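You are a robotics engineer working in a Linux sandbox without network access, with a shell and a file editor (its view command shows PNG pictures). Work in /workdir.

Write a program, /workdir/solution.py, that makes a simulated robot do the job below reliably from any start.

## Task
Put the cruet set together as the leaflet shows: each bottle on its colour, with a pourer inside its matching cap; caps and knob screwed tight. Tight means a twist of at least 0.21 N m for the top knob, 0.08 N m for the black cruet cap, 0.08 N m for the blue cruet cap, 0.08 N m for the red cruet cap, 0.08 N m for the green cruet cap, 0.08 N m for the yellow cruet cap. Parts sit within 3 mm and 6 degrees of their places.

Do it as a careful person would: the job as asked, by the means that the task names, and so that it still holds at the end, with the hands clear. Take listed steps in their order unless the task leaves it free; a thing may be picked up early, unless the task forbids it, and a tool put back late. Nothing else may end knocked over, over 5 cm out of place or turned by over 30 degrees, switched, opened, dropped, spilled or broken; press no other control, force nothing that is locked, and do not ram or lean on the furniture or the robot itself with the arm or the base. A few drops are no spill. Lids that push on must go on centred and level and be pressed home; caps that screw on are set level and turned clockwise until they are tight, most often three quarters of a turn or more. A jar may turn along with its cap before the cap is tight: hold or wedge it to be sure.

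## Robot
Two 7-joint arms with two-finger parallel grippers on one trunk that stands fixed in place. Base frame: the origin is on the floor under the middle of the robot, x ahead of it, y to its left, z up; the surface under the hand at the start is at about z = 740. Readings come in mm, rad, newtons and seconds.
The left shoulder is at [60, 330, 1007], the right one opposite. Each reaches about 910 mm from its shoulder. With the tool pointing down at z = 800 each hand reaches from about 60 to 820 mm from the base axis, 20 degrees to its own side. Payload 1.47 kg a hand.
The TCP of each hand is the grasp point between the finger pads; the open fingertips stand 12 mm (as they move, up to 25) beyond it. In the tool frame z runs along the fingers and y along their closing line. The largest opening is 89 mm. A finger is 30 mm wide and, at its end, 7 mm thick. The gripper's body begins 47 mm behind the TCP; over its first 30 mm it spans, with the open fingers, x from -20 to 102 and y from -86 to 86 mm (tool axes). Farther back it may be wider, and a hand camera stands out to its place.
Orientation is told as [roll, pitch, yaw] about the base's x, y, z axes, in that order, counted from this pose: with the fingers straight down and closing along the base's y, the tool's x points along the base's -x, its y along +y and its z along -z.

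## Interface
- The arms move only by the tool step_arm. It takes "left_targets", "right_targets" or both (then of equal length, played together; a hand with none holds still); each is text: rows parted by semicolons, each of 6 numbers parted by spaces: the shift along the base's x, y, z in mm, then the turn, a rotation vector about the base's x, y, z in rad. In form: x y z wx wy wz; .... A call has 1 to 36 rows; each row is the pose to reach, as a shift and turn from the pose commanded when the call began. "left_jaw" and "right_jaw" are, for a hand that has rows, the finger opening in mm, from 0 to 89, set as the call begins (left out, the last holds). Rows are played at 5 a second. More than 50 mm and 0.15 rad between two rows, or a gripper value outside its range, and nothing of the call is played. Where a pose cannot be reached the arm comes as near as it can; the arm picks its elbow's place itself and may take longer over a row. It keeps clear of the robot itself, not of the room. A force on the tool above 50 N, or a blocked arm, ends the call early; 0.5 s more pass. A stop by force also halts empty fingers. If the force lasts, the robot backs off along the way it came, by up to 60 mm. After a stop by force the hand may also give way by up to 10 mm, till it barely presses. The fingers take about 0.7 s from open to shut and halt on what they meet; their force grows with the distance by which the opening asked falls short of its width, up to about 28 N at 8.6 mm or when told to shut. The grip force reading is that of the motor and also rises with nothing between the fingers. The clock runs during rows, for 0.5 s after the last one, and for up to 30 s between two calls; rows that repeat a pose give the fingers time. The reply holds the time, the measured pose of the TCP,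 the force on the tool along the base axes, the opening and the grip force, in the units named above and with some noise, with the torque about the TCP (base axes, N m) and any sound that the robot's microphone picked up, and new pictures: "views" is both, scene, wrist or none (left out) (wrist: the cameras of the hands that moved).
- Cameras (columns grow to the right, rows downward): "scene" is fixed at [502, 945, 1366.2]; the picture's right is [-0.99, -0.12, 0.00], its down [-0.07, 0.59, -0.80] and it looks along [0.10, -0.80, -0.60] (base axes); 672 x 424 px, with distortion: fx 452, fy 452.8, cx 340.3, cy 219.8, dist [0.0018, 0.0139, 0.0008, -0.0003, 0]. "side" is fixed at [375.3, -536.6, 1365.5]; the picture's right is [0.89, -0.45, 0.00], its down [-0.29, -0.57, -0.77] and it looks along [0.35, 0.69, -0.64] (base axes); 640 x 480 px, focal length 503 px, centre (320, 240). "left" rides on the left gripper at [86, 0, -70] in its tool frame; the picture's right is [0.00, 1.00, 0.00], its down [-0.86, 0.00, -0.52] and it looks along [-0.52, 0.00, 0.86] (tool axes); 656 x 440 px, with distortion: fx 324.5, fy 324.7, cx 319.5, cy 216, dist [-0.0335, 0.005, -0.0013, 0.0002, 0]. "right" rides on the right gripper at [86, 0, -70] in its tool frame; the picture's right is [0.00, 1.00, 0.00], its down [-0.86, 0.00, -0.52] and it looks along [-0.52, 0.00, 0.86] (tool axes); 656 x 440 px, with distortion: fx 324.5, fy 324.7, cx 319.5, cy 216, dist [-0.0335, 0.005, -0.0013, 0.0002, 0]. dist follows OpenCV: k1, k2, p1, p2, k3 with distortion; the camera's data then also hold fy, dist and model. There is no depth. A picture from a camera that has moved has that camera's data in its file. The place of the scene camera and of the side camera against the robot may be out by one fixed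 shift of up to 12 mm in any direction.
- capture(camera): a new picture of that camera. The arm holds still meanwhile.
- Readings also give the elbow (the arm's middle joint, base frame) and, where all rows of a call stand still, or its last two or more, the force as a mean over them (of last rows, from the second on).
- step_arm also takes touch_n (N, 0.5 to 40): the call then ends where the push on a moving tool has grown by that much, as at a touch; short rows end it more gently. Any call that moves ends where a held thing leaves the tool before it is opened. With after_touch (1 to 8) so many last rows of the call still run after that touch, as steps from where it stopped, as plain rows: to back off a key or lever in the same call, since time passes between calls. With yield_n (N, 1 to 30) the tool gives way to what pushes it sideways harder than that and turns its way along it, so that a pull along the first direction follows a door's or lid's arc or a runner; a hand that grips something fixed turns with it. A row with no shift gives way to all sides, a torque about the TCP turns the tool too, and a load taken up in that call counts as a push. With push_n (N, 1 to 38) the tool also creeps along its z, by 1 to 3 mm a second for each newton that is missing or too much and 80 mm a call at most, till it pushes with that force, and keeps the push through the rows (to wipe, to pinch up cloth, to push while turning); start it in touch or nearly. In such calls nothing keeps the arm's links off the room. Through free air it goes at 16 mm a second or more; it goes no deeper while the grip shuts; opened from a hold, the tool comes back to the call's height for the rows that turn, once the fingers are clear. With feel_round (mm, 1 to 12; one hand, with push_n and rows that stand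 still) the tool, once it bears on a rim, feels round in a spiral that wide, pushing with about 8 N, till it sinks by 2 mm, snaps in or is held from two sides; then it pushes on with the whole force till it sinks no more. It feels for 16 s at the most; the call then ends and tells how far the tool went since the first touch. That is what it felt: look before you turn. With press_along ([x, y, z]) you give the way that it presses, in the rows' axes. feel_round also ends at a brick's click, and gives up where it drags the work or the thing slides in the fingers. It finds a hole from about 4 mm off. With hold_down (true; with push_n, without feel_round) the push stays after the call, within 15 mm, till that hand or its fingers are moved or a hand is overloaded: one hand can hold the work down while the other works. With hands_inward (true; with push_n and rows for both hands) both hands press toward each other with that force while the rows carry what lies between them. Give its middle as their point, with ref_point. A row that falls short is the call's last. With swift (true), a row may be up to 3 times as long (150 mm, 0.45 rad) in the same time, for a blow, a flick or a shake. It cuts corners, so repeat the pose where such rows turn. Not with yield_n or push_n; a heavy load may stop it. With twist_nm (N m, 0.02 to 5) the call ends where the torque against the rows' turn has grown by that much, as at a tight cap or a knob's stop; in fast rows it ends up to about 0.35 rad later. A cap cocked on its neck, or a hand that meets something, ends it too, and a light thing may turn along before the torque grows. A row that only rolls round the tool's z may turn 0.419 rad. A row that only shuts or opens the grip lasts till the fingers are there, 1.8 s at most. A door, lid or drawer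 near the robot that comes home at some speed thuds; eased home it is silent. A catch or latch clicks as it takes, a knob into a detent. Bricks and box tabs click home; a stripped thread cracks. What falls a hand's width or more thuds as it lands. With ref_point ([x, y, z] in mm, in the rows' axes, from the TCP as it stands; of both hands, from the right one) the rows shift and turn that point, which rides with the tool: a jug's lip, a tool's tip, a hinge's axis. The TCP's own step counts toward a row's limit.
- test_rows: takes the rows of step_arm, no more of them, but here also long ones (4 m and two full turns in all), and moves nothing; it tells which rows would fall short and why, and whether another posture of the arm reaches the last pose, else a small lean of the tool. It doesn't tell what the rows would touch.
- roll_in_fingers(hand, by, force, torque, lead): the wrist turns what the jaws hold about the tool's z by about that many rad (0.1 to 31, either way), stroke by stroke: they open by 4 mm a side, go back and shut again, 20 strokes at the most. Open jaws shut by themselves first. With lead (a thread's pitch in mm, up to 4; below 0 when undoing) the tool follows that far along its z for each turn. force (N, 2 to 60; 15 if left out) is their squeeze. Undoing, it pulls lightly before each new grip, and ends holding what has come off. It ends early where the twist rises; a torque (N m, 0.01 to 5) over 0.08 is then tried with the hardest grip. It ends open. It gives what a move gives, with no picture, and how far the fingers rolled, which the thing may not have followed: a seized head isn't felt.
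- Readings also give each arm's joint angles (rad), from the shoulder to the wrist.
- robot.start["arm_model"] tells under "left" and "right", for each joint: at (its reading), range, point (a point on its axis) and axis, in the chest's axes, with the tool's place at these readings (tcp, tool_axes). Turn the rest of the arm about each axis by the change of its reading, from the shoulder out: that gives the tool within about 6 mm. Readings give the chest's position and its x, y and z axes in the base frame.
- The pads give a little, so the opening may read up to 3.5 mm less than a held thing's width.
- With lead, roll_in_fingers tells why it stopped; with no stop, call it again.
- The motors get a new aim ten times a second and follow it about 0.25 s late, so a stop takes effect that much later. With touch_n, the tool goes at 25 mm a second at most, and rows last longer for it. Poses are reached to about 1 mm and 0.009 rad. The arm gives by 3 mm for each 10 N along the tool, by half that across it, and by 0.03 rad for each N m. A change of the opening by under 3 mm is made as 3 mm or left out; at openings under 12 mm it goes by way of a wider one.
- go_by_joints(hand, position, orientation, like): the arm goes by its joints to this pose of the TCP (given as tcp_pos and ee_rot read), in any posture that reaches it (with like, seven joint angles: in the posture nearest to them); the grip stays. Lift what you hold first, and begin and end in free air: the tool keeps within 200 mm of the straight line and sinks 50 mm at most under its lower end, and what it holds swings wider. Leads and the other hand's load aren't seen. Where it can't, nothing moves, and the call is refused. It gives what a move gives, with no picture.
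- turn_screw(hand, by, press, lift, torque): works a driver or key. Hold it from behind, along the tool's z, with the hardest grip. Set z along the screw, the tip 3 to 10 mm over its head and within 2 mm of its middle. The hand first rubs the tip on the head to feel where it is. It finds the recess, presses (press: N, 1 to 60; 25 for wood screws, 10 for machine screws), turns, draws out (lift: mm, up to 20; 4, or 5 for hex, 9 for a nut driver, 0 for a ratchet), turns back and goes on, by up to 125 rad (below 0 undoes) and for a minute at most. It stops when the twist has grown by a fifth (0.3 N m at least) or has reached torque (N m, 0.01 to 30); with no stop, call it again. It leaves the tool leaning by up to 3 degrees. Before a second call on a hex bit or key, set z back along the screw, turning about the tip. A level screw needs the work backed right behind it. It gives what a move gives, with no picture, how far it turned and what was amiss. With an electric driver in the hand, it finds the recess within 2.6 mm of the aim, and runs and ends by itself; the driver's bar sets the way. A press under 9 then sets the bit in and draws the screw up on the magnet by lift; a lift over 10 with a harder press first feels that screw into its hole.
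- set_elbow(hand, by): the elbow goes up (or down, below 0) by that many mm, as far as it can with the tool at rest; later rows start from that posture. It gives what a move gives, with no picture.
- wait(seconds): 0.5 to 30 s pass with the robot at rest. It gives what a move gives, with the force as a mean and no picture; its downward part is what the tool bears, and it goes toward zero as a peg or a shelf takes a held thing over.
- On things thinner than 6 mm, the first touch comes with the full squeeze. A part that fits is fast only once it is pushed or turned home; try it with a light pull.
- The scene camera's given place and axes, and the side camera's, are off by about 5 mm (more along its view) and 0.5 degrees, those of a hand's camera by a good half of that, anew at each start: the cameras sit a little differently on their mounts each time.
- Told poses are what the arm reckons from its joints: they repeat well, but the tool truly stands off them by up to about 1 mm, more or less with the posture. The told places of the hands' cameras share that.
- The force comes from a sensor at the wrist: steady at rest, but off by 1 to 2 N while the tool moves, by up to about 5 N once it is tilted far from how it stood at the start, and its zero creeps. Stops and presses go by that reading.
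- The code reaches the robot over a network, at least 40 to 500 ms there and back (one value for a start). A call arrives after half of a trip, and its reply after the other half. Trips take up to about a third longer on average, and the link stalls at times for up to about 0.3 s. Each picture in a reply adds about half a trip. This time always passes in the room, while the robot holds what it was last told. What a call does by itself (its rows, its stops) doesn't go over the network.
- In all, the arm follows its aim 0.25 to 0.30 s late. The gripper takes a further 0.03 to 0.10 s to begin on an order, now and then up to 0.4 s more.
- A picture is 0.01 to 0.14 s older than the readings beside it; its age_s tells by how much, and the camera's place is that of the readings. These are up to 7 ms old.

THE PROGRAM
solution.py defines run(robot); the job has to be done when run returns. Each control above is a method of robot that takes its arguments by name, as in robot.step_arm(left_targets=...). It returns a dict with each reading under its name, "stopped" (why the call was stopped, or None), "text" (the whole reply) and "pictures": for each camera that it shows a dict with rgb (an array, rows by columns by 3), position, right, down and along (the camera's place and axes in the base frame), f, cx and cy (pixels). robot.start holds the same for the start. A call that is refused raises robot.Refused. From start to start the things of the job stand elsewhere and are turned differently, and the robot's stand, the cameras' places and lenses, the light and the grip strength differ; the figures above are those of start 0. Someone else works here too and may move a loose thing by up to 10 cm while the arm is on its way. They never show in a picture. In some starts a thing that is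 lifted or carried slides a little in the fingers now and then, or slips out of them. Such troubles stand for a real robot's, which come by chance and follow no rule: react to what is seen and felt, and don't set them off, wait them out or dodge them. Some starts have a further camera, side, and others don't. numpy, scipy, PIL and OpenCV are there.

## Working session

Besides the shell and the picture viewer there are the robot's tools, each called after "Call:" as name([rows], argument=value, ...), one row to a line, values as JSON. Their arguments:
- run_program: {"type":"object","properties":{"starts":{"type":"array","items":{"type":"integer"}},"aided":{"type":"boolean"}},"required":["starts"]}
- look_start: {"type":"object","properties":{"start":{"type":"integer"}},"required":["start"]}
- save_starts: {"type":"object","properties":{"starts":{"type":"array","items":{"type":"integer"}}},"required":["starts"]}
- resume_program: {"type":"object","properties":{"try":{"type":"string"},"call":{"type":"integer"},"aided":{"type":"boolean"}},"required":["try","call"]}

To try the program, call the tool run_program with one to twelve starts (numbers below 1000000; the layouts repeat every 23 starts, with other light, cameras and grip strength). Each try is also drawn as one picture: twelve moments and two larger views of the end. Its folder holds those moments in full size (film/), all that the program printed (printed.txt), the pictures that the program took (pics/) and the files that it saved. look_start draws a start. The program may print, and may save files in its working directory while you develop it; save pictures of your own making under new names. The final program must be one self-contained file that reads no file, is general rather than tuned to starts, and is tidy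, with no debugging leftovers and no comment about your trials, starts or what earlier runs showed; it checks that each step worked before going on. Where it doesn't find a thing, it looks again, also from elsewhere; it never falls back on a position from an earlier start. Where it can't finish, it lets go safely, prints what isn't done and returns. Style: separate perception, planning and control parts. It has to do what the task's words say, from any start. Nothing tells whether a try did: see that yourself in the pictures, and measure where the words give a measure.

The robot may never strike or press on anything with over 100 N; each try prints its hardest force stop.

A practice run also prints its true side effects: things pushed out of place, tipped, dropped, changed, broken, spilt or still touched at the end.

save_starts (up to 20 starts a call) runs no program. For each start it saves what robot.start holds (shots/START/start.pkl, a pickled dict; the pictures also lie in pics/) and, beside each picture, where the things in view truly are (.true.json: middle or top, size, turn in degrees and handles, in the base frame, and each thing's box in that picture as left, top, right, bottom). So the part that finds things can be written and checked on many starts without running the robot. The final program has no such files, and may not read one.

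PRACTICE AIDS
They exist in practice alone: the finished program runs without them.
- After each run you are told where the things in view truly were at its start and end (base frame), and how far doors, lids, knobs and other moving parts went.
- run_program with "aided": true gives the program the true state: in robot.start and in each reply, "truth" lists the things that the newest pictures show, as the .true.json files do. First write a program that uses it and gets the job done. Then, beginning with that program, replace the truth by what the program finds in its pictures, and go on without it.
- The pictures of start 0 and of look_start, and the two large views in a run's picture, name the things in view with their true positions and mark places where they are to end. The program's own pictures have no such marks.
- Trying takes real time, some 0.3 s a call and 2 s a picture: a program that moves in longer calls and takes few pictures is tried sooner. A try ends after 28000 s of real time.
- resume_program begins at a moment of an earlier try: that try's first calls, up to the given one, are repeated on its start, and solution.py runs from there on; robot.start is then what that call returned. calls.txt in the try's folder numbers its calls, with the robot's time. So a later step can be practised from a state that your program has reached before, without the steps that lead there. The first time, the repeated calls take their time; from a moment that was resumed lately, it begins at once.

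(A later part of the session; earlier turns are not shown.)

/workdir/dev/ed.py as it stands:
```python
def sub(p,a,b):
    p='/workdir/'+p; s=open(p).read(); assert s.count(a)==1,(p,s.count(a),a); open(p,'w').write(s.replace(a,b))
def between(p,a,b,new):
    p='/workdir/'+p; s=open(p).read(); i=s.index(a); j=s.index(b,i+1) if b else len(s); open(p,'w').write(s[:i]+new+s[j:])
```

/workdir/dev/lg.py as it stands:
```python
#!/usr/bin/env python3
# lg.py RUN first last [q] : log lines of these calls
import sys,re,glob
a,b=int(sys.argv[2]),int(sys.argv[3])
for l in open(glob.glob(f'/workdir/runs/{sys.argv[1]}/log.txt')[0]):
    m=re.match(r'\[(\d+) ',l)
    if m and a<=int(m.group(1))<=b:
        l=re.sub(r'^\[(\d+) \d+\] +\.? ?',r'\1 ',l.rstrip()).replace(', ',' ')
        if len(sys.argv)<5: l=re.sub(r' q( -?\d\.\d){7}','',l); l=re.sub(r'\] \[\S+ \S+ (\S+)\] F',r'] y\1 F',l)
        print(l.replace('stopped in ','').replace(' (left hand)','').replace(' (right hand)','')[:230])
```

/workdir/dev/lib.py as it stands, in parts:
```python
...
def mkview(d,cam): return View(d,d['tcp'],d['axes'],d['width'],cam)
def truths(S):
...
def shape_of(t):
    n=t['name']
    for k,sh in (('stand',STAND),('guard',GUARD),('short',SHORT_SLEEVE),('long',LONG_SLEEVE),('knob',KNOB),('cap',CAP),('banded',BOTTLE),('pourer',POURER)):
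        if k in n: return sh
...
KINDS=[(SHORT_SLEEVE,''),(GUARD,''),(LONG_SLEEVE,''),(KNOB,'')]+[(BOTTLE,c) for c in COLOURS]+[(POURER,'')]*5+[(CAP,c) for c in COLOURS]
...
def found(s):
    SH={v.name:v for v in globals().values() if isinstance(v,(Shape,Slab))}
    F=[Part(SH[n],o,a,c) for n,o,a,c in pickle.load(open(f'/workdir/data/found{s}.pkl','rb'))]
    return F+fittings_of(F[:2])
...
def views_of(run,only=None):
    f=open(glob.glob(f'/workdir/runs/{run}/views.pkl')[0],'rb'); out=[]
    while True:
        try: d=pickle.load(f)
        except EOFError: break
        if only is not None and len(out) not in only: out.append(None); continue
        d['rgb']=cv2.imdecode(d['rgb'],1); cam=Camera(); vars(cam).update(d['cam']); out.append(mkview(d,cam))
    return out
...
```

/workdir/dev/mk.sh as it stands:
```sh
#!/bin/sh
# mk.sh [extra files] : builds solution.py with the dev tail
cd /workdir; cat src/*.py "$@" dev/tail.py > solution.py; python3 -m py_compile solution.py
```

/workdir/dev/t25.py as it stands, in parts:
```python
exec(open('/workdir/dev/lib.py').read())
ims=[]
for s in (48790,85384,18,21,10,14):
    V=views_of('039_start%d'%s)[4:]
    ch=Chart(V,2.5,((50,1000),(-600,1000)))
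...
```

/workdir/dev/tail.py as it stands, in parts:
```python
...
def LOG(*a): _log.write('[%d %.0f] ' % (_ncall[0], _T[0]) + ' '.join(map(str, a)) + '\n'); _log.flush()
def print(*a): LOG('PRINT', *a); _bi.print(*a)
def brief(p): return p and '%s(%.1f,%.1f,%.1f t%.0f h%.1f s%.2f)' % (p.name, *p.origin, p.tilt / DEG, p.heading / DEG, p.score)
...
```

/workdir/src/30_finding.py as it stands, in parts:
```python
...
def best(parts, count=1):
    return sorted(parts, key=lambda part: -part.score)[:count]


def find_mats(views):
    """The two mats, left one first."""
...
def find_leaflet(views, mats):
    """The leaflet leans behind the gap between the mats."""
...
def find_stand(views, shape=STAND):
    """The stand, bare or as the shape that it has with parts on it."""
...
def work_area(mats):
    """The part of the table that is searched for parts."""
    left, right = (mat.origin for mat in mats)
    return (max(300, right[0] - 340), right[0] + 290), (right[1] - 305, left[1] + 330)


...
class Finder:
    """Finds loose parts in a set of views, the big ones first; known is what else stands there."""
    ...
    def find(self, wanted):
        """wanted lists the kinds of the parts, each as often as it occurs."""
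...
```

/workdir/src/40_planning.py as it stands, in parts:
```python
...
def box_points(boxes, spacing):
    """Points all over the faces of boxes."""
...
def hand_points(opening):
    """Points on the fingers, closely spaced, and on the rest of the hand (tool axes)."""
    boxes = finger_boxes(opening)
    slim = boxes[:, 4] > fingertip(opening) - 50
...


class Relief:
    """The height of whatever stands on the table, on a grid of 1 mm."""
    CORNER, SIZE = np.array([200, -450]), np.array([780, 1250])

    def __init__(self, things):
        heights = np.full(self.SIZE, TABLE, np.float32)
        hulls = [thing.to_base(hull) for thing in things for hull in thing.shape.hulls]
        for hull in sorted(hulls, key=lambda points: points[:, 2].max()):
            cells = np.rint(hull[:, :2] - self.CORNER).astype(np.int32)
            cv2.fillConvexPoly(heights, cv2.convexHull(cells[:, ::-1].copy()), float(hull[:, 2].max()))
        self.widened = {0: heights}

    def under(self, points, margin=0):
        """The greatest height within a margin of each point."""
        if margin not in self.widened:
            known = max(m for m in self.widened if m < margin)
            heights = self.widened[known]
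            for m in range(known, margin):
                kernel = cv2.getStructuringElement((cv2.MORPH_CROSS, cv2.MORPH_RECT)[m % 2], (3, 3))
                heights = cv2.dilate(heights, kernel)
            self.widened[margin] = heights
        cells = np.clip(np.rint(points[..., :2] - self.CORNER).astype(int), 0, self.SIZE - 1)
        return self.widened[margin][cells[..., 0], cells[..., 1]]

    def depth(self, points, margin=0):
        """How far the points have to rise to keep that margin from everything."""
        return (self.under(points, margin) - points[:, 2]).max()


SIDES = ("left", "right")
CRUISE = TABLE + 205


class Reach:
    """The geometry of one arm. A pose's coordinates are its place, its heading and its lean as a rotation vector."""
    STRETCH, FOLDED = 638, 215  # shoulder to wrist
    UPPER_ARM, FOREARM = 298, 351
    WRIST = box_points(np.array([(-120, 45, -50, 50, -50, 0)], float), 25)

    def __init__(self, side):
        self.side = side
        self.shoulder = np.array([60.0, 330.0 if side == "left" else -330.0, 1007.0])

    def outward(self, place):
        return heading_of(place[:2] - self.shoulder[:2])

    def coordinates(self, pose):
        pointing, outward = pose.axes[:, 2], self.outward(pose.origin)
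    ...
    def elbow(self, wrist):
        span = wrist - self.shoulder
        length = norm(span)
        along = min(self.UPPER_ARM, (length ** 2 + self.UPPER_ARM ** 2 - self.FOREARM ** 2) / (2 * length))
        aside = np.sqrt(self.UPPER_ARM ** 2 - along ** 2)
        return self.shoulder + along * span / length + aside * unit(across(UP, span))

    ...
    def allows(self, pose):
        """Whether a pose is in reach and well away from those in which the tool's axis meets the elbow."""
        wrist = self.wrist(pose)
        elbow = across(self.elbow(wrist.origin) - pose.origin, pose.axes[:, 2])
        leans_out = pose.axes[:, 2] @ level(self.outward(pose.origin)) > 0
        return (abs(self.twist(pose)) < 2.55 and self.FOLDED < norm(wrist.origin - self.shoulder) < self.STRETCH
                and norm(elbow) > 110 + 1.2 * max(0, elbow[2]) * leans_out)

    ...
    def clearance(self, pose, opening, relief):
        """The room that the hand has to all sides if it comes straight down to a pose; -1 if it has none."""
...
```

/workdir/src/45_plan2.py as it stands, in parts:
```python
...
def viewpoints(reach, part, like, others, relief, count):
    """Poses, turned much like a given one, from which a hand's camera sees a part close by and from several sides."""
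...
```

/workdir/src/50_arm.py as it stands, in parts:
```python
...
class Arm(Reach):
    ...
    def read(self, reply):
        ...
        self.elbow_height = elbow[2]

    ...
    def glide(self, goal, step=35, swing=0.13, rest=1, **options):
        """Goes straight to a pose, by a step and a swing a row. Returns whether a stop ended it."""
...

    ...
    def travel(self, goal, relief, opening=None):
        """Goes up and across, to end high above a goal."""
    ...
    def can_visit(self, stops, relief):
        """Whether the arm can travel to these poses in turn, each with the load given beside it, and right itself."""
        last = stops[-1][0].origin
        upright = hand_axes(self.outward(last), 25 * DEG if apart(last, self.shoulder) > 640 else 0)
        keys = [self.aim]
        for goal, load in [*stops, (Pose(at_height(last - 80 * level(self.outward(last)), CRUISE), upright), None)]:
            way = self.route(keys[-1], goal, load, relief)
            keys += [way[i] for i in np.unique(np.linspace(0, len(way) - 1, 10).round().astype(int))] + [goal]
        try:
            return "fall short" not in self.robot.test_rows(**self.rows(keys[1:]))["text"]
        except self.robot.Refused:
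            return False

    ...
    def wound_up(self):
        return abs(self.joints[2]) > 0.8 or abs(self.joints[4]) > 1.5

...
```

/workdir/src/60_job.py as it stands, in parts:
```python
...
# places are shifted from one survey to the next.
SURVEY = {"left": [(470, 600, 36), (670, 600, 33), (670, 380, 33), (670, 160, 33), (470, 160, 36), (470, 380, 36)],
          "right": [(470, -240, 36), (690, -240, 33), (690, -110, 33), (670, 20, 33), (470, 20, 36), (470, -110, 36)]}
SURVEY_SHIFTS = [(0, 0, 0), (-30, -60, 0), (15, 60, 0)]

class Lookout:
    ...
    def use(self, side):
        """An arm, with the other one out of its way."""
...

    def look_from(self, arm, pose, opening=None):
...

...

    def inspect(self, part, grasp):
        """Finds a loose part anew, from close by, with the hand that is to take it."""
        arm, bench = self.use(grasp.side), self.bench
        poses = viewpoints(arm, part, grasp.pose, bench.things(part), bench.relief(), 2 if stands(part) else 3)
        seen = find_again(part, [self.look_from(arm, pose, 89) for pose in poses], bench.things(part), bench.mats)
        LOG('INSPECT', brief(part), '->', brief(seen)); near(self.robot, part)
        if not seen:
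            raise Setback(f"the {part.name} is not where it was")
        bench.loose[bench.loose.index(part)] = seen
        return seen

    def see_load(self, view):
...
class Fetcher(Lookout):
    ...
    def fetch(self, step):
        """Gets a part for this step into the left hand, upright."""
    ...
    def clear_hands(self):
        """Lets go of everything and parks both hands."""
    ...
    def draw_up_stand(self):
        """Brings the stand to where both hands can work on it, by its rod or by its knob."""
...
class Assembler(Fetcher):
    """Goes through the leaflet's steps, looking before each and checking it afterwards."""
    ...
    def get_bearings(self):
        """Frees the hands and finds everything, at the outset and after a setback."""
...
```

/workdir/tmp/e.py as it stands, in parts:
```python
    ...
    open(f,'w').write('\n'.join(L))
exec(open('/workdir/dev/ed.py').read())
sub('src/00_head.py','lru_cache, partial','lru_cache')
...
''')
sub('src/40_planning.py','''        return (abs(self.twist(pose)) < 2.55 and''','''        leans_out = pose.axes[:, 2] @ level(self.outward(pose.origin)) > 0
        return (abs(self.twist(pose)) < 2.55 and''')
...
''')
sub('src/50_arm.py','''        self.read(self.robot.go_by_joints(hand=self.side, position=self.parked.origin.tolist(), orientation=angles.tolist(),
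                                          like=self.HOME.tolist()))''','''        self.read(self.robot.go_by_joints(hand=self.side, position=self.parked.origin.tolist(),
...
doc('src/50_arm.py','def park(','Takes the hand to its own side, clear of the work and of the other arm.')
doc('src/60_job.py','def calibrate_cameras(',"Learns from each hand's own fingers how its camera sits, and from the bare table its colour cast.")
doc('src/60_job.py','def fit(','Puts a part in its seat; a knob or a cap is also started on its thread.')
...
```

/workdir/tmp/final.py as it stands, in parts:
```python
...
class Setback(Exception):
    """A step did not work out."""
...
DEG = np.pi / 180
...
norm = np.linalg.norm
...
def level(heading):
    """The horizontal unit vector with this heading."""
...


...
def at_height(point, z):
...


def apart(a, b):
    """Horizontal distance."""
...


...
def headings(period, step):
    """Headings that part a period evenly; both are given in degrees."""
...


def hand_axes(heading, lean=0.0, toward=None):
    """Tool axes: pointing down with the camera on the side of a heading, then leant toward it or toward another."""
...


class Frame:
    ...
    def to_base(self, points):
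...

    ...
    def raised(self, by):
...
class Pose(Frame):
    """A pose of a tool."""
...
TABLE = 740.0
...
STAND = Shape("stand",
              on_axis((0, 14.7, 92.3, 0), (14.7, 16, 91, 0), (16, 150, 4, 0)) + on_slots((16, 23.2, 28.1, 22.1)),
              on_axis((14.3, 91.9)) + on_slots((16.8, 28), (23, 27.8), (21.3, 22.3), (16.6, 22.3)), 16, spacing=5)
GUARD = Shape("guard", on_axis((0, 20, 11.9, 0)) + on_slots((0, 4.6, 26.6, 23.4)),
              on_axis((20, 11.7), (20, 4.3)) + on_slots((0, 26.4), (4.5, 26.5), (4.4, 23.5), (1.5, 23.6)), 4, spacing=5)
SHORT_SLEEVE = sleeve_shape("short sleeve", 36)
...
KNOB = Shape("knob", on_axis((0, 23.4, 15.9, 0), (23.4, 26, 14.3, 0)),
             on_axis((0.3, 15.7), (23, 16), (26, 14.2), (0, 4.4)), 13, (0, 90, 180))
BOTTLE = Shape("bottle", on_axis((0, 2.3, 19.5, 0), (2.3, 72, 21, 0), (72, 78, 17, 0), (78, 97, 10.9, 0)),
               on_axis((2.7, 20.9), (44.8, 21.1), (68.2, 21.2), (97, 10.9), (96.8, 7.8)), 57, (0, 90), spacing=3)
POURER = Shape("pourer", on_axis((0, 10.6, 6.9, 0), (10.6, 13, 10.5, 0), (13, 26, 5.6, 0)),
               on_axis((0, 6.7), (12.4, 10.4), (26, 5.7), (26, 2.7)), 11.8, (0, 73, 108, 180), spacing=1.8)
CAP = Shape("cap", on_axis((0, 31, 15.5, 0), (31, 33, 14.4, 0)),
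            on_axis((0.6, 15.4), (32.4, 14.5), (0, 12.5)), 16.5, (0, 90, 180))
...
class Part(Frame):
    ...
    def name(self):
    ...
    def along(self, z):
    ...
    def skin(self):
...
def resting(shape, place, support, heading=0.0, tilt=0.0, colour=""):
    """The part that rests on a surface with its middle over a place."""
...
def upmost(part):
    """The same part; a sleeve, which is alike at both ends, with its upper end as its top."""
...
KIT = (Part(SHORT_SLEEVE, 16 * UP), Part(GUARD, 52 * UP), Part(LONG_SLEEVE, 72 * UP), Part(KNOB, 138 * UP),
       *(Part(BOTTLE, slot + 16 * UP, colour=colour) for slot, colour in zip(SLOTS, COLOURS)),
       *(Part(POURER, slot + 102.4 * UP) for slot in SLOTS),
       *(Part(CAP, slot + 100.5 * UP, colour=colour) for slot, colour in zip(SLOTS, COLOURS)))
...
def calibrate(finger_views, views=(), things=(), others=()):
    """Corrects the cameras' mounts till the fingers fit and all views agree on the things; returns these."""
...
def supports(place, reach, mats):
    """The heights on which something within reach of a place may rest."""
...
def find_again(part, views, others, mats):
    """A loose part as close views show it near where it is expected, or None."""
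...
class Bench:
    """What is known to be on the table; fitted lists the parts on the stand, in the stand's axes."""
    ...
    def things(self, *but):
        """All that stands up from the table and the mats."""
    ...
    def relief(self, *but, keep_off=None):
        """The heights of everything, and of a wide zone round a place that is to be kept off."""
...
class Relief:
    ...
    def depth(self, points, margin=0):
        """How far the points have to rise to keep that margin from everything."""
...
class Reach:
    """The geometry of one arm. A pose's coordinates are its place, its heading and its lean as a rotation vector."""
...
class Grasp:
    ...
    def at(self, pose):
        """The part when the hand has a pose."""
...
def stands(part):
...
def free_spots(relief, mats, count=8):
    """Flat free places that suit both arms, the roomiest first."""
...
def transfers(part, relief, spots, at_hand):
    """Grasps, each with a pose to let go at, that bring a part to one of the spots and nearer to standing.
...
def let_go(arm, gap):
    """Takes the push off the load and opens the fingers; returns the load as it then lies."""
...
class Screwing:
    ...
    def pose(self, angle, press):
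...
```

View /workdir/tmp/a.png

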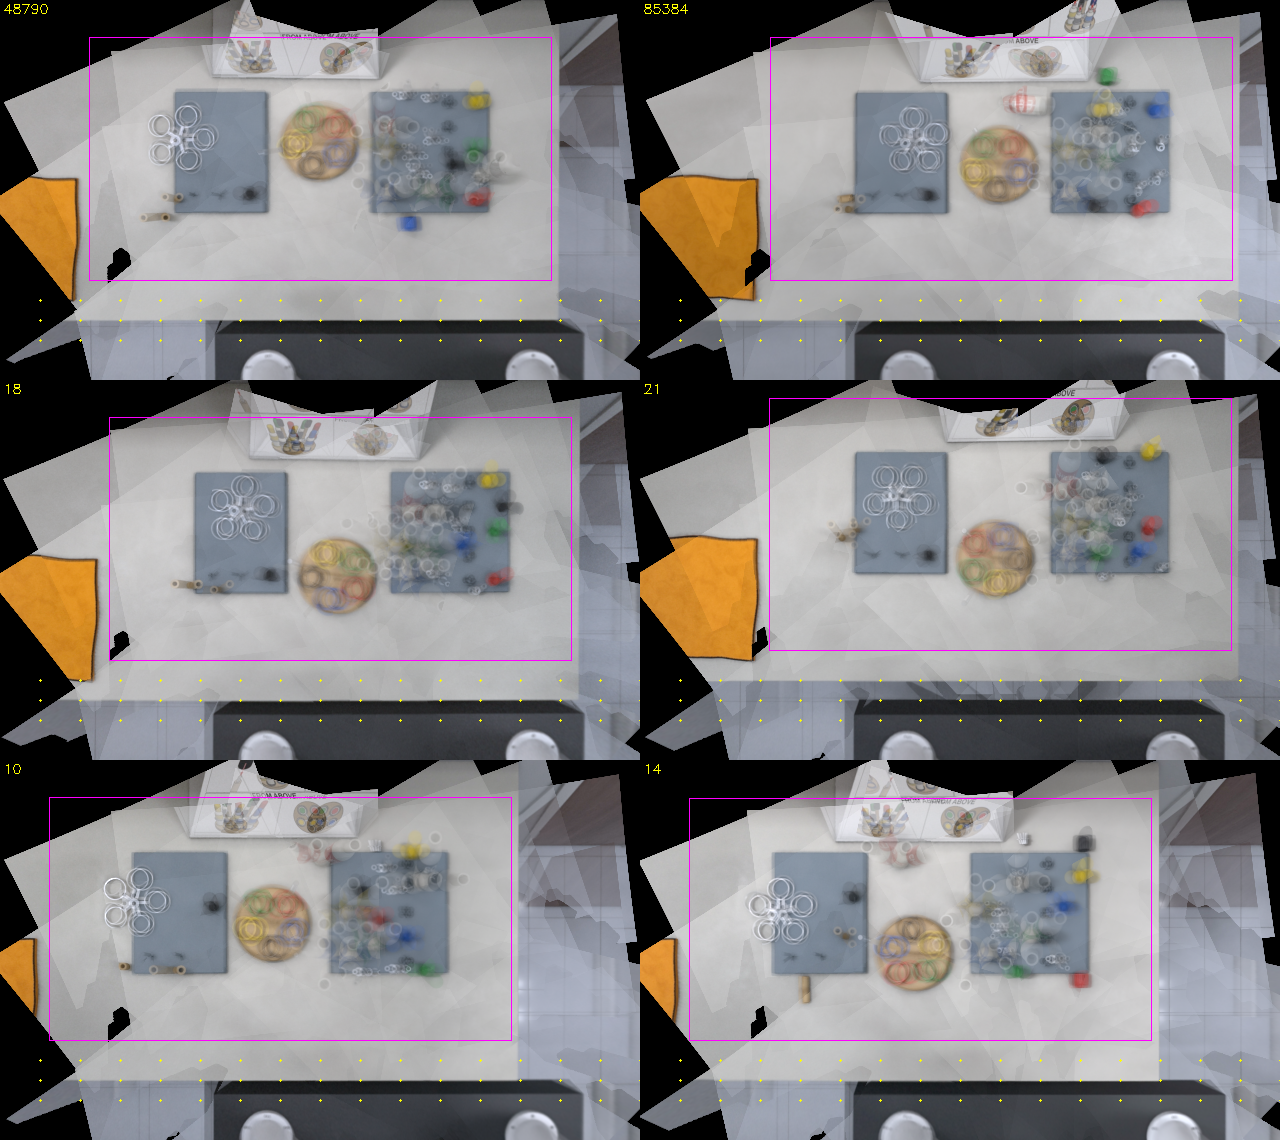

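```bash
cd /workdir && python3 - <<'E'
exec(open('dev/ed.py').read())
between('src/60_job.py','SURVEY = {"left"','SURVEY_SHIFTS =','''SURVEY = {"left": [(470, 600, 36), (670, 600, 33), (670, 380, 33), (670, 160, 33), (470, 160, 36), (470, 380, 36),
                   (380, 160, 0), (390, 380, 0), (380, 640, 8)],
          "right": [(470, -240, 36), (690, -240, 33), (690, -110, 33), (670, 20, 33), (470, 20, 36), (470, -110, 36),
                    (380, 20, 0), (380, -160, 0), (390, -360, 0)]}
''')
sub('src/30_finding.py','''    """The part of the table that is searched for parts."""
    left, right = (mat.origin for mat in mats)
    return (max(300, right[0] - 340), right[0] + 290), (right[1] - 305, left[1] + 330)''','''    """The part of the table that is searched for parts, up to its front and right edges."""
    left, right = (mat.origin for mat in mats)
    return (right[0] - 412, right[0] + 290), (right[1] - 318, left[1] + 330)''')
sub('src/40_planning.py','CORNER, SIZE = np.array([200, -450]), np.array([780, 1250])','CORNER, SIZE = np.array([170, -530]), np.array([810, 1440])')
sub('src/40_planning.py','''SIDES = ("left", "right")
''','''SIDES = ("left", "right")
SHOULDERS = np.array([(60.0, 330.0, 1007.0), (60.0, -330.0, 1007.0)])
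''')
sub('src/40_planning.py','''np.array([60.0, 330.0 if side == "left" else -330.0, 1007.0])''','SHOULDERS[SIDES.index(side)]')
sub('src/40_planning.py','''    WRIST = box_points(np.array([(-120, 45, -50, 50, -50, 0)], float), 25)
''','''    WRIST = box_points(np.array([(-120, 45, -50, 50, -50, 0)], float), 25)
    OUTPOSTS = np.array([(70, 0, -80), (0, 0, -280)])  # the camera and the back of the wrist, in tool axes
''')
sub('src/40_planning.py','''        """Whether a pose is in reach and well away from those in which the tool's axis meets the elbow."""
''','''        """Whether a pose is in reach, clear of the arms' columns and far from aiming the tool's axis at the elbow."""
        if norm(pose.to_base(self.OUTPOSTS)[:, None, :2] - SHOULDERS[:, :2], axis=2).min() < 135:
            return False
''')
sub('src/50_arm.py','return abs(self.joints[2]) > 0.8 or abs(self.joints[4]) > 1.5','return abs(self.joints[2]) > 0.8 or abs(self.joints[4]) > 1.5')
E
cat > dev/t26.py <<'E'
exec(open('/workdir/dev/lib.py').read())
cv2.setNumThreads(1)
def one(s):
    A=views_of('039_start%d'%s); cams={}
    A=[mkview(v.picture,cams.setdefault(v.picture['hand'],[w for w in A if w.picture['hand']==v.picture['hand']][-1].camera)) for v in A]
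    V=A[4:]; t=time.process_time()
    mats=find_mats(V); *mats,leaf=calibrate(A[:4],V,mats+[find_leaflet(V,mats)]); st=find_stand(V)
    F=Finder(V,[st,leaf],mats,work_area(mats)).find(KINDS); t=time.process_time()-t
    pickle.dump([(p.shape.name,p.origin,p.axes,p.colour) for p in mats+[leaf,st]+F],open(f'/workdir/data/found{s}.pkl','wb'))
    bad=[t['name']+str(t['centre'])+str(t['tilt']) for t in truths([v.picture for v in V]) if shape_of(t) not in (None,STAND,GUARD) and not any(f.shape is shape_of(t) and norm(f.along(f.shape.height/2)-t['centre'])<3.5 and (abs(f.tilt/DEG-t['tilt'])<8) for f in F)]
    ghosts=Finder(V,[st,leaf]+F,mats,work_area(mats)).find(KINDS)
    return '%d n=%d t=%.0f low %s BAD %s ghosts %s'%(s,len(F),t,' '.join(map(brief,best(F,99)[-2:])),bad,' '.join(map(brief,ghosts)))
from multiprocessing import Pool
with Pool(2) as p:
    for r in p.imap(one,(48790,85384,18,21,10,14)): print(r)
E
cp data/found10.pkl data/found10.bak; python3 dev/t26.py
```

```text
48790 n=19 t=35 low P(748,-80,762 t0 0.52) P(754,-17,762 t1 0.40) BAD [] ghosts 
85384 n=19 t=33 low P(558,-288,761 t0 0.41) P(635,-297,762 t0 0.39) BAD [] ghosts P(216,-476,750 t108 0.20)
18 n=19 t=32 low P(724,-128,762 t0 0.39) P(471,-185,762 t1 0.37) BAD [] ghosts 
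21 n=19 t=32 low P(528,-296,762 t1 0.42) P(506,-159,752 t1 0.41) BAD [] ghosts 
10 n=19 t=33 low P(468,84,763 t0 0.36) P(778,54,751 t73 0.31) BAD [] ghosts P(784,122,750 t108 0.16) P(621,660,760 t108 0.15)
14 n=19 t=32 low P(623,90,762 t0 0.52) P(798,36,750 t72 0.42) BAD [] ghosts P(782,25,750 t73 0.17) P(210,-273,750 t108 0.16)
```

```bash
cd /workdir && cat > dev/t27.py <<'E'
"""Can a part that lies anywhere on the table be looked at and taken?"""
exec(open('/workdir/dev/lib.py').read())
cv2.setNumThreads(1)
S=int(sys.argv[1]); F=found(S)
b=Bench(); b.mats=F[:2]; b.leaflet=F[2]; b.stand=resting(STAND,(420,b.mats[1].origin[1]+275),TABLE); b.fitted=list(KIT[:9])
(x0,x1),(y0,y1)=work_area(b.mats)
def one(a):
    x,y=a; rng=np.random.default_rng(int(x*1000+y+5000))
    sh,t=[(SHORT_SLEEVE,90),(CAP,90),(POURER,73),(BOTTLE,90),(KNOB,180),(CAP,0)][rng.integers(6)]
    p=resting(sh,(x,y),supports((x,y),1,b.mats)[0],rng.random()*7,t*DEG)
    rel=b.relief()
    if rel.depth(p.skin())>1: return ' .   '
    for g,r in islice(transfers(p,rel,free_spots(rel,b.mats),None),1):
        b.loose=[p]; n=len(viewpoints(Reach(g.side),p,g.pose,b.things(p),b.relief(),3)); b.loose=[]
        return ' %s%d%s '%(g.side[0],n,'u' if stands(upmost(g.at(r))) else '-')
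    return ' X%s%-2d'%(sh.name[0],t//10)
from multiprocessing import Pool
ys=np.linspace(y0+8,y1-8,18)
print('    ',''.join('%5d'%y for y in ys))
with Pool(2) as p:
    for x in eval(sys.argv[2]): print(int(x),' '+''.join(p.map(one,[(x,y) for y in ys])),flush=True)
E
python3 dev/t27.py 48790 '[210,230,260,290,450,650,780,850]'; python3 dev/t27.py 10 '[215,280,650,780]'
```

```text
      -383 -316 -248 -180 -112  -44   22   90  158  226  293  361  429  497  565  632  700  768
210   l3u  l3-  l3-  l3u  l3u  r3u  l3u  l3u  r3u  r3-  r3-  r3-  l2-  l3-  l3-  l3-  l3-  l3u 
230   l3-  l3u  l3u  r3u  l3u  l3-  l3u  r3u  r3u  r3u  r3u  l0u  l2u  l3u  l3-  l3-  l3-  l3u 
260   l3u  l3-  r2u  l3u  l3u  r3u  l3u  l3u  r3u  r3u  r3u  r3u  l3u  l3-  l3u  l3u  l3u  l3u 
290   l3u  l3u  l3u  l3u  l3-  l3u  r3-  r3-  r3-  r3-  r3-  r3u  l3u  l3u  l3u  l3-  l3u  l3- 
450   r3u  r3u  l3-  .    .    l3-  r3-  r3-  .    .    .    .    l3-  l3u  l3-  l3u  l3u  l3u 
650   r3u  r3u  l3u  r3u  .    r3u  r3u  l3u  l3u  l3u  l3-  l3u  l3-  l3u  .    l3-  l3u  l3- 
780   r3-  r3-  r3u  .    .    Xc9  .    .    l3-  l3-  l3-  .    l3-  l3u  l3u  l3-  l3u  l3- 
850   r3u  r3-  r3-  r3-  r3u  r3-  .    .    .    .    .    .    .    Xk18 l3-  l3u  Xk18 Xb9 
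      -283 -215 -147  -80  -12   55  123  190  258  326  394  462  529  597  665  733  800  868
215   l3u  l3u  l3u  l3u  l3u  r3u  r3u  r3u  r3-  r3-  r3-  r3-  l3u  l3u  l3u  l3u  l3u  l3u 
280   l3-  l3u  r3u  l3u  r3u  r3u  l3u  r3u  r3-  r3u  l3u  l3u  l3u  l3u  l3-  l3-  l3u  l3u 
650   l3-  r3u  r3u  l3u  l3u  r3u  l3-  l3u  l3u  l3-  l3u  l3u  l3-  l3u  .    l3u  l3-  l3- 
780   r3-  r3u  l3-  r3-  .    .    Xp7  l3-  l3-  l3-  l3-  .    .    .    .    Xb9  l3-  Xs9 /workdir/src/40_planning.py:85: RuntimeWarning: invalid value encountered in sqrt
  aside = np.sqrt(self.UPPER_ARM ** 2 - along ** 2)
/workdir/src/40_planning.py:44: RuntimeWarning: invalid value encountered in cast
  cells = np.clip(np.rint(points[..., :2] - self.CORNER).astype(int), 0, self.SIZE - 1)
/workdir/src/40_planning.py:85: RuntimeWarning: invalid value encountered in sqrt
  aside = np.sqrt(self.UPPER_ARM ** 2 - along ** 2)
/workdir/src/40_planning.py:44: RuntimeWarning: invalid value encountered in cast
  cells = np.clip(np.rint(points[..., :2] - self.CORNER).astype(int), 0, self.SIZE - 1)
/workdir/src/40_planning.py:85: RuntimeWarning: invalid value encountered in sqrt
  aside = np.sqrt(self.UPPER_ARM ** 2 - along ** 2)
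/workdir/src/40_planning.py:44: RuntimeWarning: invalid value encountered in cast
  cells = np.clip(np.rint(points[..., :2] - self.CORNER).astype(int), 0, self.SIZE - 1)
/workdir/src/40_planning.py:85: RuntimeWarning: invalid value encountered in sqrt
  aside = np.sqrt(self.UPPER_ARM ** 2 - along ** 2)
/workdir/src/40_planning.py:44: RuntimeWarning: invalid value encountered in cast
  cells = np.clip(np.rint(points[..., :2] - self.CORNER).astype(int), 0, self.SIZE - 1)
```

```bash
cd /workdir && python3 - <<'E'
exec(open('dev/ed.py').read())
sub('src/40_planning.py','''        length = norm(span)
        along''','''        length = max(norm(span), self.FOLDED / 2)
        along''')
between('src/60_job.py','    def inspect(self, part, grasp):',"        LOG('INSPECT'",'''    def inspect(self, part, grasp):
        """Finds a loose part anew from close by, if possible with the hand that is to take it."""
        bench, relief, views = self.bench, self.bench.relief(), []
        for arm in sorted(self.arms.values(), key=lambda arm: arm.side != grasp.side):
            for pose in viewpoints(arm, part, grasp.pose, bench.things(part), relief, 2 if stands(part) else 3):
                if self.use(arm.side).can_visit([(pose, None)], relief):
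                    views.append(self.look_from(arm, pose, 89))
            if len(views) >= 2:
                break
        seen = find_again(part, views, bench.things(part), bench.mats)
''')
sub('src/50_arm.py','''        last = stops[-1][0].origin
        upright = hand_axes(self.outward(last), 25 * DEG if apart(last, self.shoulder) > 640 else 0)
        keys = [self.aim]
        for goal, load in [*stops, (Pose(at_height(last - 80 * level(self.outward(last)), CRUISE), upright), None)]:
''','''        outward, stretch = self.outward(stops[-1][0].origin), apart(stops[-1][0].origin, self.shoulder)
        righted = Pose(at_height(self.shoulder + max(stretch - 80, 270) * level(outward), CRUISE),
                       hand_axes(outward, 25 * DEG if stretch > 640 else 0))
        keys = [self.aim]
        for goal, load in [*stops, (righted, None)]:
''')
E
cat > dev/x5.py <<'E'

# ---- lays parts along the front edge, then fetches them again ----
def _lay(job, step, x, y, rng):
    arm, bench = job.left, job.bench
    job.fetch(step); rel = bench.relief()
    for lean in (65, 50, 35, 0):
        for h in rng.permutation(headings(360, 20)):
            axes = hand_axes(h, lean * DEG); hang = arm.load.at(Pose(np.zeros(3), axes))
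            low = min(hang.skin()[:, 2].min(), (hand_points(round(arm.load.width))[0] @ axes[2]).min())
            pose = Pose(np.array([x, y, TABLE + 2.5]) - at_height(hang.middle, low), axes)
            if arm.allows(pose) and arm.clearance(pose, arm.load.width + 12, rel) >= 3 and arm.can_visit([(pose, arm.load)], rel):
                arm.travel(pose, rel); arm.glide(pose, 15); p = let_go(arm, 8); arm.glide(pose.raised(60))
                LOG('FAULT laid', brief(p), lean); return
    raise Setback('cannot lay')
def run(robot):
    job = Assembler(robot); bench = job.bench
    rng = np.random.default_rng(int(abs(job.left.pose.origin.sum() * 10 + job.right.pose.origin[0] * 1000)))
    job.get_bearings(); job.draw_up_stand()
    edge = bench.mats[1].origin[0] - 415
    steps = [KIT[i] for i in (0, 2, 3, rng.integers(4, 9), 9, *rng.permutation(range(14, 19))[:2])]
    ys = rng.permutation([-280, -150, 0, 200, 330, 440, 580]) + rng.uniform(-25, 25, 7)
    for step, y in zip(steps, ys):
        for _ in range(2):
            try: _lay(job, step, edge + rng.uniform(30, 60), y, rng); break
            except Setback as e: LOG('PRINT lay:', e); job.setbacks = 1; job.get_bearings()
    job.clear_hands(); job.setbacks = 0; bench.stand = None; LOG('==== GO')
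    if _SHORT:
        _t = job.tasks; job.tasks = lambda: [t for t in _t() if t[2] != job.tighten_cap]
    job.run()
_SHORT = True
E
dev/mk.sh dev/x5.py
```

```text
(no output)
```

Call:
run_program(starts=[51,55], aided=true)

```text
start 51: the program ran to its end; ended at 3015 s after 1445 calls; force stops 0; side effects: none; picture: runs/040_start51/film.png
truly, at the start (base frame, mm): cruet stand middle [608.0, 260.0, 815.0], turned -5.0 degrees; short sleeve middle [505.0, 508.0, 768.0], turned -41.0 degrees; long sleeve middle [569.0, 635.0, 773.0], turned -96.0 degrees; ring guard middle [635.0, 493.0, 760.0], turned 90.0 degrees; black banded cruet middle [665.0, 5.0, 798.0], turned -90.0 degrees; pourer middle [617.0, 19.0, 763.0], turned -128.0 degrees; blue banded cruet middle [553.0, 99.0, 798.0], turned -156.0 degrees; pourer middle [487.0, 31.0, 763.0], turned 155.0 degrees; red banded cruet middle [701.0, 101.0, 798.0], turned -54.0 degrees; pourer middle [723.0, 30.0, 763.0], turned -27.0 degrees; green banded cruet middle [565.0, 5.0, 798.0], turned -90.0 degrees; pourer middle [573.0, -76.0, 763.0], turned -26.0 degrees; yellow banded cruet middle [629.0, 105.0, 798.0], turned 174.0 degrees; pourer middle [761.0, 36.0, 763.0], turned -2.0 degrees; top knob middle [510.0, 425.0, 763.0], turned 90.0 degrees; black cruet cap middle [519.0, -100.0, 766.0], turned -172.0 degrees
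truly, at the end (base frame, mm): cruet stand middle [401.0, 252.0, 815.0], turned -6.0 degrees; short sleeve middle [402.0, 252.0, 774.0], turned -89.0 degrees; long sleeve middle [401.0, 252.0, 845.0], turned 120.0 degrees; ring guard middle [407.0, 249.0, 802.0], turned 66.0 degrees; black banded cruet middle [396.0, 194.0, 804.0], turned -105.0 degrees; pourer middle [442.0, 295.0, 855.0], turned -88.0 degrees; blue banded cruet middle [456.0, 228.0, 804.0], turned -147.0 degrees; pourer middle [456.0, 228.0, 855.0], turned 149.0 degrees; red banded cruet middle [442.0, 295.0, 804.0], turned -12.0 degrees; green banded cruet middle [374.0, 303.0, 804.0], turned -32.0 degrees; pourer middle [374.0, 303.0, 855.0], turned -31.0 degrees; yellow banded cruet middle [346.0, 240.0, 804.0], turned 143.0 degrees; top knob middle [401.0, 252.0, 891.0], turned 39.0 degrees; black cruet cap middle [396.0, 194.0, 857.0], turned 161.0 degrees; blue cruet cap middle [456.0, 228.0, 857.0], turned -80.0 degrees; red cruet cap middle [442.0, 295.0, 858.0], turned 138.0 degrees
The cruet set is assembled.

start 55: the program ran to its end; ended at 929 s after 468 calls; force stops 0; side effects: cruet short is still touched; picture: runs/040_start55/film.png
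truly, at the start (base frame, mm): cruet stand middle [635.0, 200.0, 815.0], turned -90.0 degrees; short sleeve middle [632.0, 472.0, 768.0], turned -58.0 degrees; long sleeve middle [661.0, 575.0, 773.0], turned 168.0 degrees; ring guard middle [745.0, 444.0, 760.0], turned 93.0 degrees; black banded cruet middle [715.0, -45.0, 798.0], turned -90.0 degrees; pourer middle [552.0, -75.0, 763.0], turned -23.0 degrees; blue banded cruet middle [565.0, 30.0, 798.0], turned -90.0 degrees; pourer middle [579.0, -19.0, 763.0], turned -60.0 degrees; red banded cruet middle [778.0, 137.0, 760.0], turned -178.0 degrees; pourer middle [525.0, -33.0, 763.0], turned 24.0 degrees; green banded cruet middle [803.0, -45.0, 798.0], turned -24.0 degrees; pourer middle [626.0, -117.0, 763.0], turned -89.0 degrees; yellow banded cruet middle [658.0, 57.0, 798.0], turned -133.0 degrees; pourer middle [634.0, -79.0, 763.0], turned 7.0 degrees; top knob middle [600.0, 362.0, 763.0], turned -157.0 degrees; black cruet cap middle [658.0, -25.0, 766.0], turned 128.0 degrees
truly, at the end (base frame, mm): cruet stand middle [426.0, 200.0, 815.0], turned -90.0 degrees; short sleeve middle [440.0, -59.0, 760.0], turned -132.0 degrees; ring guard middle [745.0, 444.0, 760.0], turned 93.0 degrees; black banded cruet middle [715.0, -45.0, 798.0], turned -90.0 degrees; pourer middle [552.0, -75.0, 763.0], turned -23.0 degrees; blue banded cruet middle [565.0, 30.0, 798.0], turned -90.0 degrees; pourer middle [579.0, -19.0, 763.0], turned -60.0 degrees; red banded cruet middle [280.0, -131.0, 761.0], turned 109.0 degrees; pourer middle [304.0, 311.0, 753.0], turned -165.0 degrees; green banded cruet middle [803.0, -45.0, 798.0], turned -24.0 degrees; pourer middle [626.0, -117.0, 763.0], turned -89.0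 degrees; yellow banded cruet middle [658.0, 57.0, 798.0], turned -133.0 degrees; pourer middle [634.0, -79.0, 763.0], turned 7.0 degrees; top knob middle [295.0, -291.0, 756.0], turned 149.0 degrees; black cruet cap middle [658.0, -25.0, 766.0], turned 128.0 degrees; blue cruet cap middle [296.0, 442.0, 756.0], turned 5.0 degrees
Setback on trying to fit the short sleeve: the short sleeve met something
Setback on trying to fit the short sleeve: the short sleeve met something
Setback on trying to fit the short sleeve: the short sleeve met something
Setback on trying to fit the short sleeve: the short sleeve met something
Setback on trying to fit the short sleeve: the short sleeve met something
Setback on trying to fit the short sleeve: the short sleeve met something
Not done: fit the short sleeve; fit the guard; align the guard; fit the long sleeve; fit the knob; tighten the knob; check the guard; fit the blue bottle; fit the red bottle; fit the green bottle; fit the yellow bottle; fit the black bottle; fit the pourer; fit the pourer; fit the pourer; fit the pourer; fit the pourer; fit the blue cap; fit the red cap; fit the green cap; fit the yellow cap; fit the black cap.
```

```bash
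cd /workdir; python3 dev/sm.py '040*' | cut -c1-1500; grep -n "GO\|PRINT" runs/040_start55/log.txt | head -4 | cut -c1-100; n=$(grep -m1 PRINT runs/040_start55/log.txt | sed 's/^\[\([0-9]*\).*/\1/'); python3 dev/lg.py 040_start55 $((n-11)) $((n+8)) | cut -c1-220
```

```text
040_start51 S19/19 *laid* *laid* !!116 cannot lay S19/19 !!176 cannot lay S19/19 e *laid* !!255 cannot lay S19/19 !!313 cannot lay S19/19 R *laid* !!409 cannot lay S19/19 !!469 cannot lay S19/19 |516 GO S19/19 |565 short I(35 t90 0.69) e L |611 guard e h G-3.1 G0.4 |646 long I(1 t90 0.79) e L |696 knob h P5.60 |734 Tknob B0.32 G0.4 |828 redB e L |876 greenB I(1 t90 0.70) e R I(6 t0 0.70) |1237 redC R h P1.50 |1336 yellowC I(1 t91 0.79) e L |1400 blackC h !!1445 The cruet set is assembled. END 1445 3015 cpu 336

040_start55 S19/19 *laid* !!99 long sleeve slipped S19/19 I(0 t90 0.81) L *laid* *laid* I(1 t90 0.74) e L I(3 t90 0.76) R I(4 t0 0.77) *laid* *laid* R *laid* R *laid* |359 GO S19/19 |408 short I(0 t90 0.73) L !!428 short sleeve met something !!433 short sleeve met something !!438 short sleeve met something !!443 short sleeve met something !!448 short sleeve met something !!453 short sleeve met something !!468 fit short sleeve; fit guard; align guard; fit long sleeve; fit knob; t END 468 929 cpu 140
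111:[99 187] PRINT lay: the long sleeve slipped
408:[359 733] ==== GO
489:[428 874] PRINT Setback on trying to fit the short sleeve: the short sleeve met something
495:[433 882] PRINT Setback on trying to fit the short sleeve: the short sleeve met something
88 l 4 touch_n=4 [620.1 531.2 863.8] y-1.183 F [-0.2 0.2 -0.5] T [-0.04 -0.04 0.01] w 88.7
89 view 26
90 test every row is in reach
91 l 13 jaw=89 [638.6 564.4 863.7] y-2.752 F [-0.1 0.1 -1.0] T [-0.03 -0.01 0.01] w 88.7
92 view 27
92 INSPECT long sleeve(661.8,574.9,740.1 t0 h0.0 s0.69) -> long sleeve(661.5,575.1,739.9 t0 h0.0 s0.73)
92 TRUTH long sleeve [661.0 575.0 773.0] 168.0 0 [740.0 806.0]
93 test every row is in reach
93 GRASP left 7.3 29.7 [661.4 575.1 810.9   0.4   0.   -0. ] final
94 l 6 jaw=29.7 [661.0 574.8 845.0] y-2.75 F [0.1 0.1 -0.5] T [-0.04 0.01 0.0] w 29.5
95 l 6 touch_n=4 [661.8 575.2 811.2] y-2.75 F [-0.3 0.2 -0.7] T [-0.05 -0.04 0.01] w 29.5
96 l 1 jaw=0 [661.8 575.3 811.2] y-2.75 F [-0.1 0.2 -0.7] T [-0.04 -0.02 0.01] w 17.3
97 l 4  [661.6 575.4 819.1] y-2.75 F [0.1 0.1 -0.9] T [-0.02 0.02 0.0] w 17.3
98 test every row is in reach
99 l 18  [282.9 601.0 844.2] y2.498 F [0.2 -1.1 -0.3] T [0.07 -0.01 0.05] w 0.0 ['row 16: the held thing left the tool']
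99 PRINT lay: the long sleeve slipped
100 l 1 jaw=8 [282.8 601.0 844.3] y2.496 F [-0.2 -1.0 -0.4] T [0.06 -0.05 0.08] w 7.9
101 l 15  [329.6 520.1 970.1] y-2.529 F [-0.1 0.0 -0.9] T [-0.01 -0.01 0.0] w 7.9
102 l 1  [329.8 519.6 970.0] y-2.529 F [-0.1 0.2 -0.7] T [-0.04 -0.02 0.01] w 7.9
103 r 9 jaw=89 [411.8 -301.8 949.2] y-3.061 F [0.0 -0.1 0.2] T [0.02 0.01 0.01] w 88.7
104 view 28
105 r 9 jaw=89 [626.1 -301.8 949.4] y-3.091 F [0.3 0.2 0.1] T [-0.01 0.05 -0.02] w 88.7
106 view 29
107 r 6 jaw=89 [627.1 -179.0 949.4] y-2.882 F [0.4 0.1 0.0] T [0.01 0.04 -0.01] w 88.7
```

View /workdir/runs/040_start55/film.png

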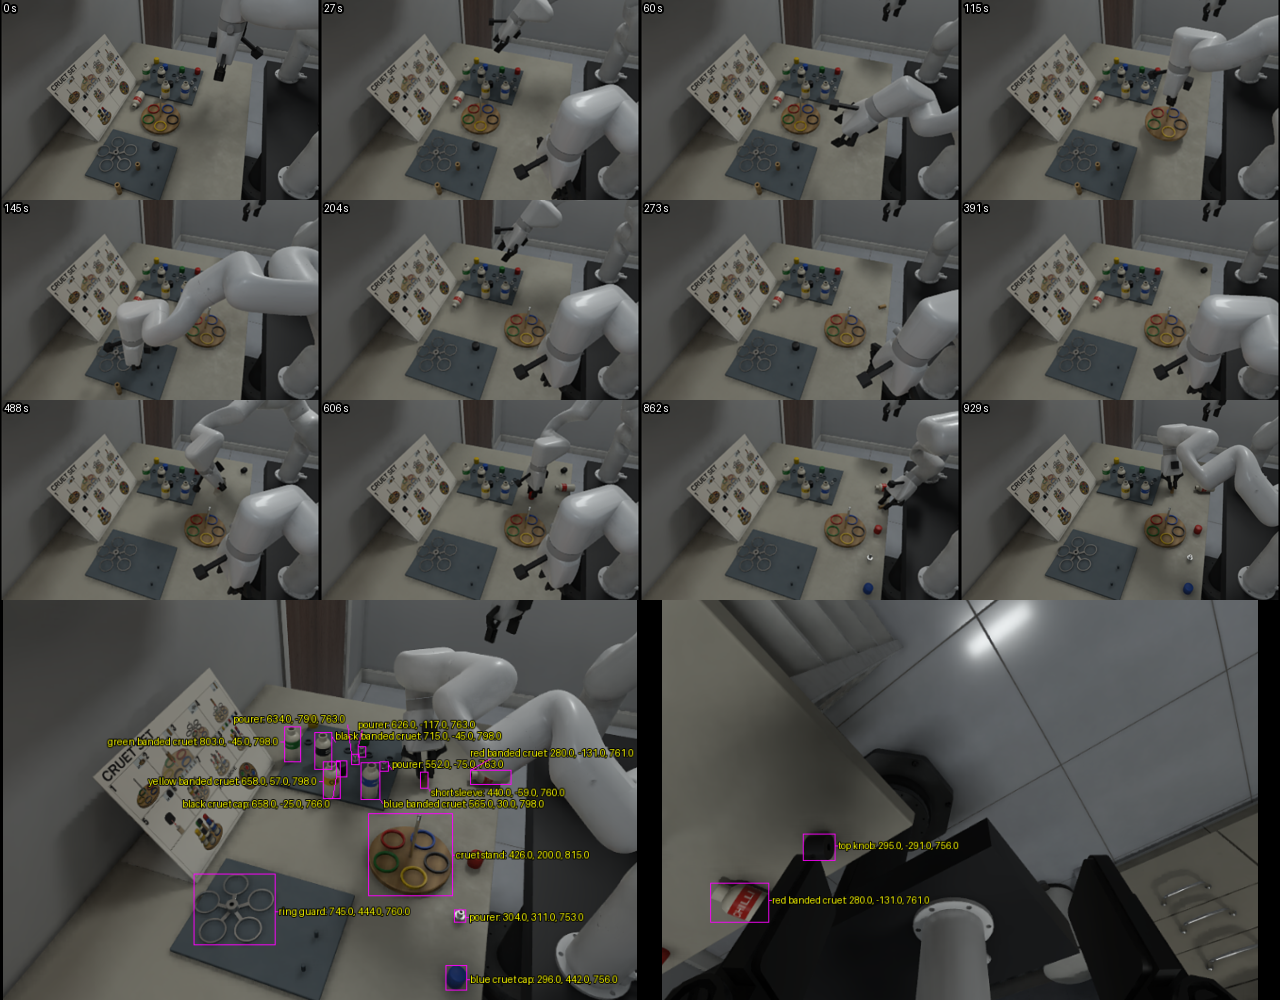

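```bash
cd /workdir && python3 dev/lg.py 040_start55 417 435 | cut -c1-220
```

```text
417 test every row is in reach
418 l 8 jaw=89 [256.7 -16.6 831.8] y-2.433 F [-1.3 -0.2 -1.8] T [0.0 -0.18 0.02] w 88.4
419 view 96
419 INSPECT short sleeve(292.4,13.6,749.6 t90 h-139.2 s0.73) -> short sleeve(292.5,13.5,748.3 t90 h-140.1 s0.73)
419 TRUTH short sleeve [279.0 2.0 749.0] -50.0 90 [740.0 757.0]
420 test every row is in reach
420 GRASP left 3.9 29.7 [269.9  -5.4 769.5   0.7   0.5  -0.6] [443.8 -36.1 774.7  -1.    0.5   0.3]
421 l 11 jaw=29.7 [269.9 -5.9 816.5] y-2.438 F [-1.4 0.1 -2.1] T [0.1 -0.32 -0.08] w 29.5
422 l 7 touch_n=4 [270.0 -5.5 770.1] y-2.447 F [-1.7 -0.1 -2.4] T [0.14 -0.37 -0.08] w 29.5
423 l 1 jaw=0 [270.0 -5.5 770.2] y-2.447 F [-1.5 0.1 -2.2] T [0.1 -0.34 -0.09] w 18.0
424 l 4  [270.2 -5.5 777.8] y-2.447 F [-1.4 0.0 -2.3] T [0.12 -0.33 -0.07] w 18.0
425 l 20  [443.9 -36.4 822.9] y2.096 F [-1.2 0.3 -2.1] T [0.07 -0.08 -0.04] w 18.0
426 l 1 touch_n=4 [443.4 -36.2 790.7] y2.098 F [-1.2 0.3 -2.0] T [0.07 -0.08 -0.03] w 17.3
427 l 17 touch_n=2.5 [443.7 -36.5 790.7] y2.098 F [-1.2 0.0 -1.9] T [0.09 -0.07 -0.03] w 17.3 ['row 3: TOUCH']
428 l 17 touch_n=5 [443.6 -36.5 790.7] y2.098 F [-1.4 0.1 -1.8] T [0.12 -0.06 -0.04] w 17.3 ['row 4: TOUCH']
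428 PRINT Setback on trying to fit the short sleeve: the short sleeve met something
429 test every row is in reach
430 l 6  [444.4 -66.6 822.8] y2.098 F [-1.4 0.4 -2.0] T [0.05 -0.09 -0.04] w 17.3
431 l 1 touch_n=4 [444.1 -66.7 790.6] y2.098 F [-1.5 0.2 -1.3] T [0.08 -0.05 -0.03] w 17.3
432 l 17 touch_n=2.5 [444.2 -66.7 790.6] y2.098 F [-1.3 0.3 -1.6] T [0.05 -0.07 -0.03] w 17.3 ['row 3: TOUCH']
433 l 17 touch_n=5 [444.1 -66.8 790.6] y2.098 F [-1.4 0.1 -1.3] T [0.07 -0.07 -0.04] w 17.3 ['row 4: TOUCH']
433 PRINT Setback on trying to fit the short sleeve: the short sleeve met something
434 test every row is in reach
435 l 5  [444.1 -66.6 822.8] y2.093 F [-1.1 0.3 -1.9] T [0.07 -0.06 -0.02] w 17.3
```

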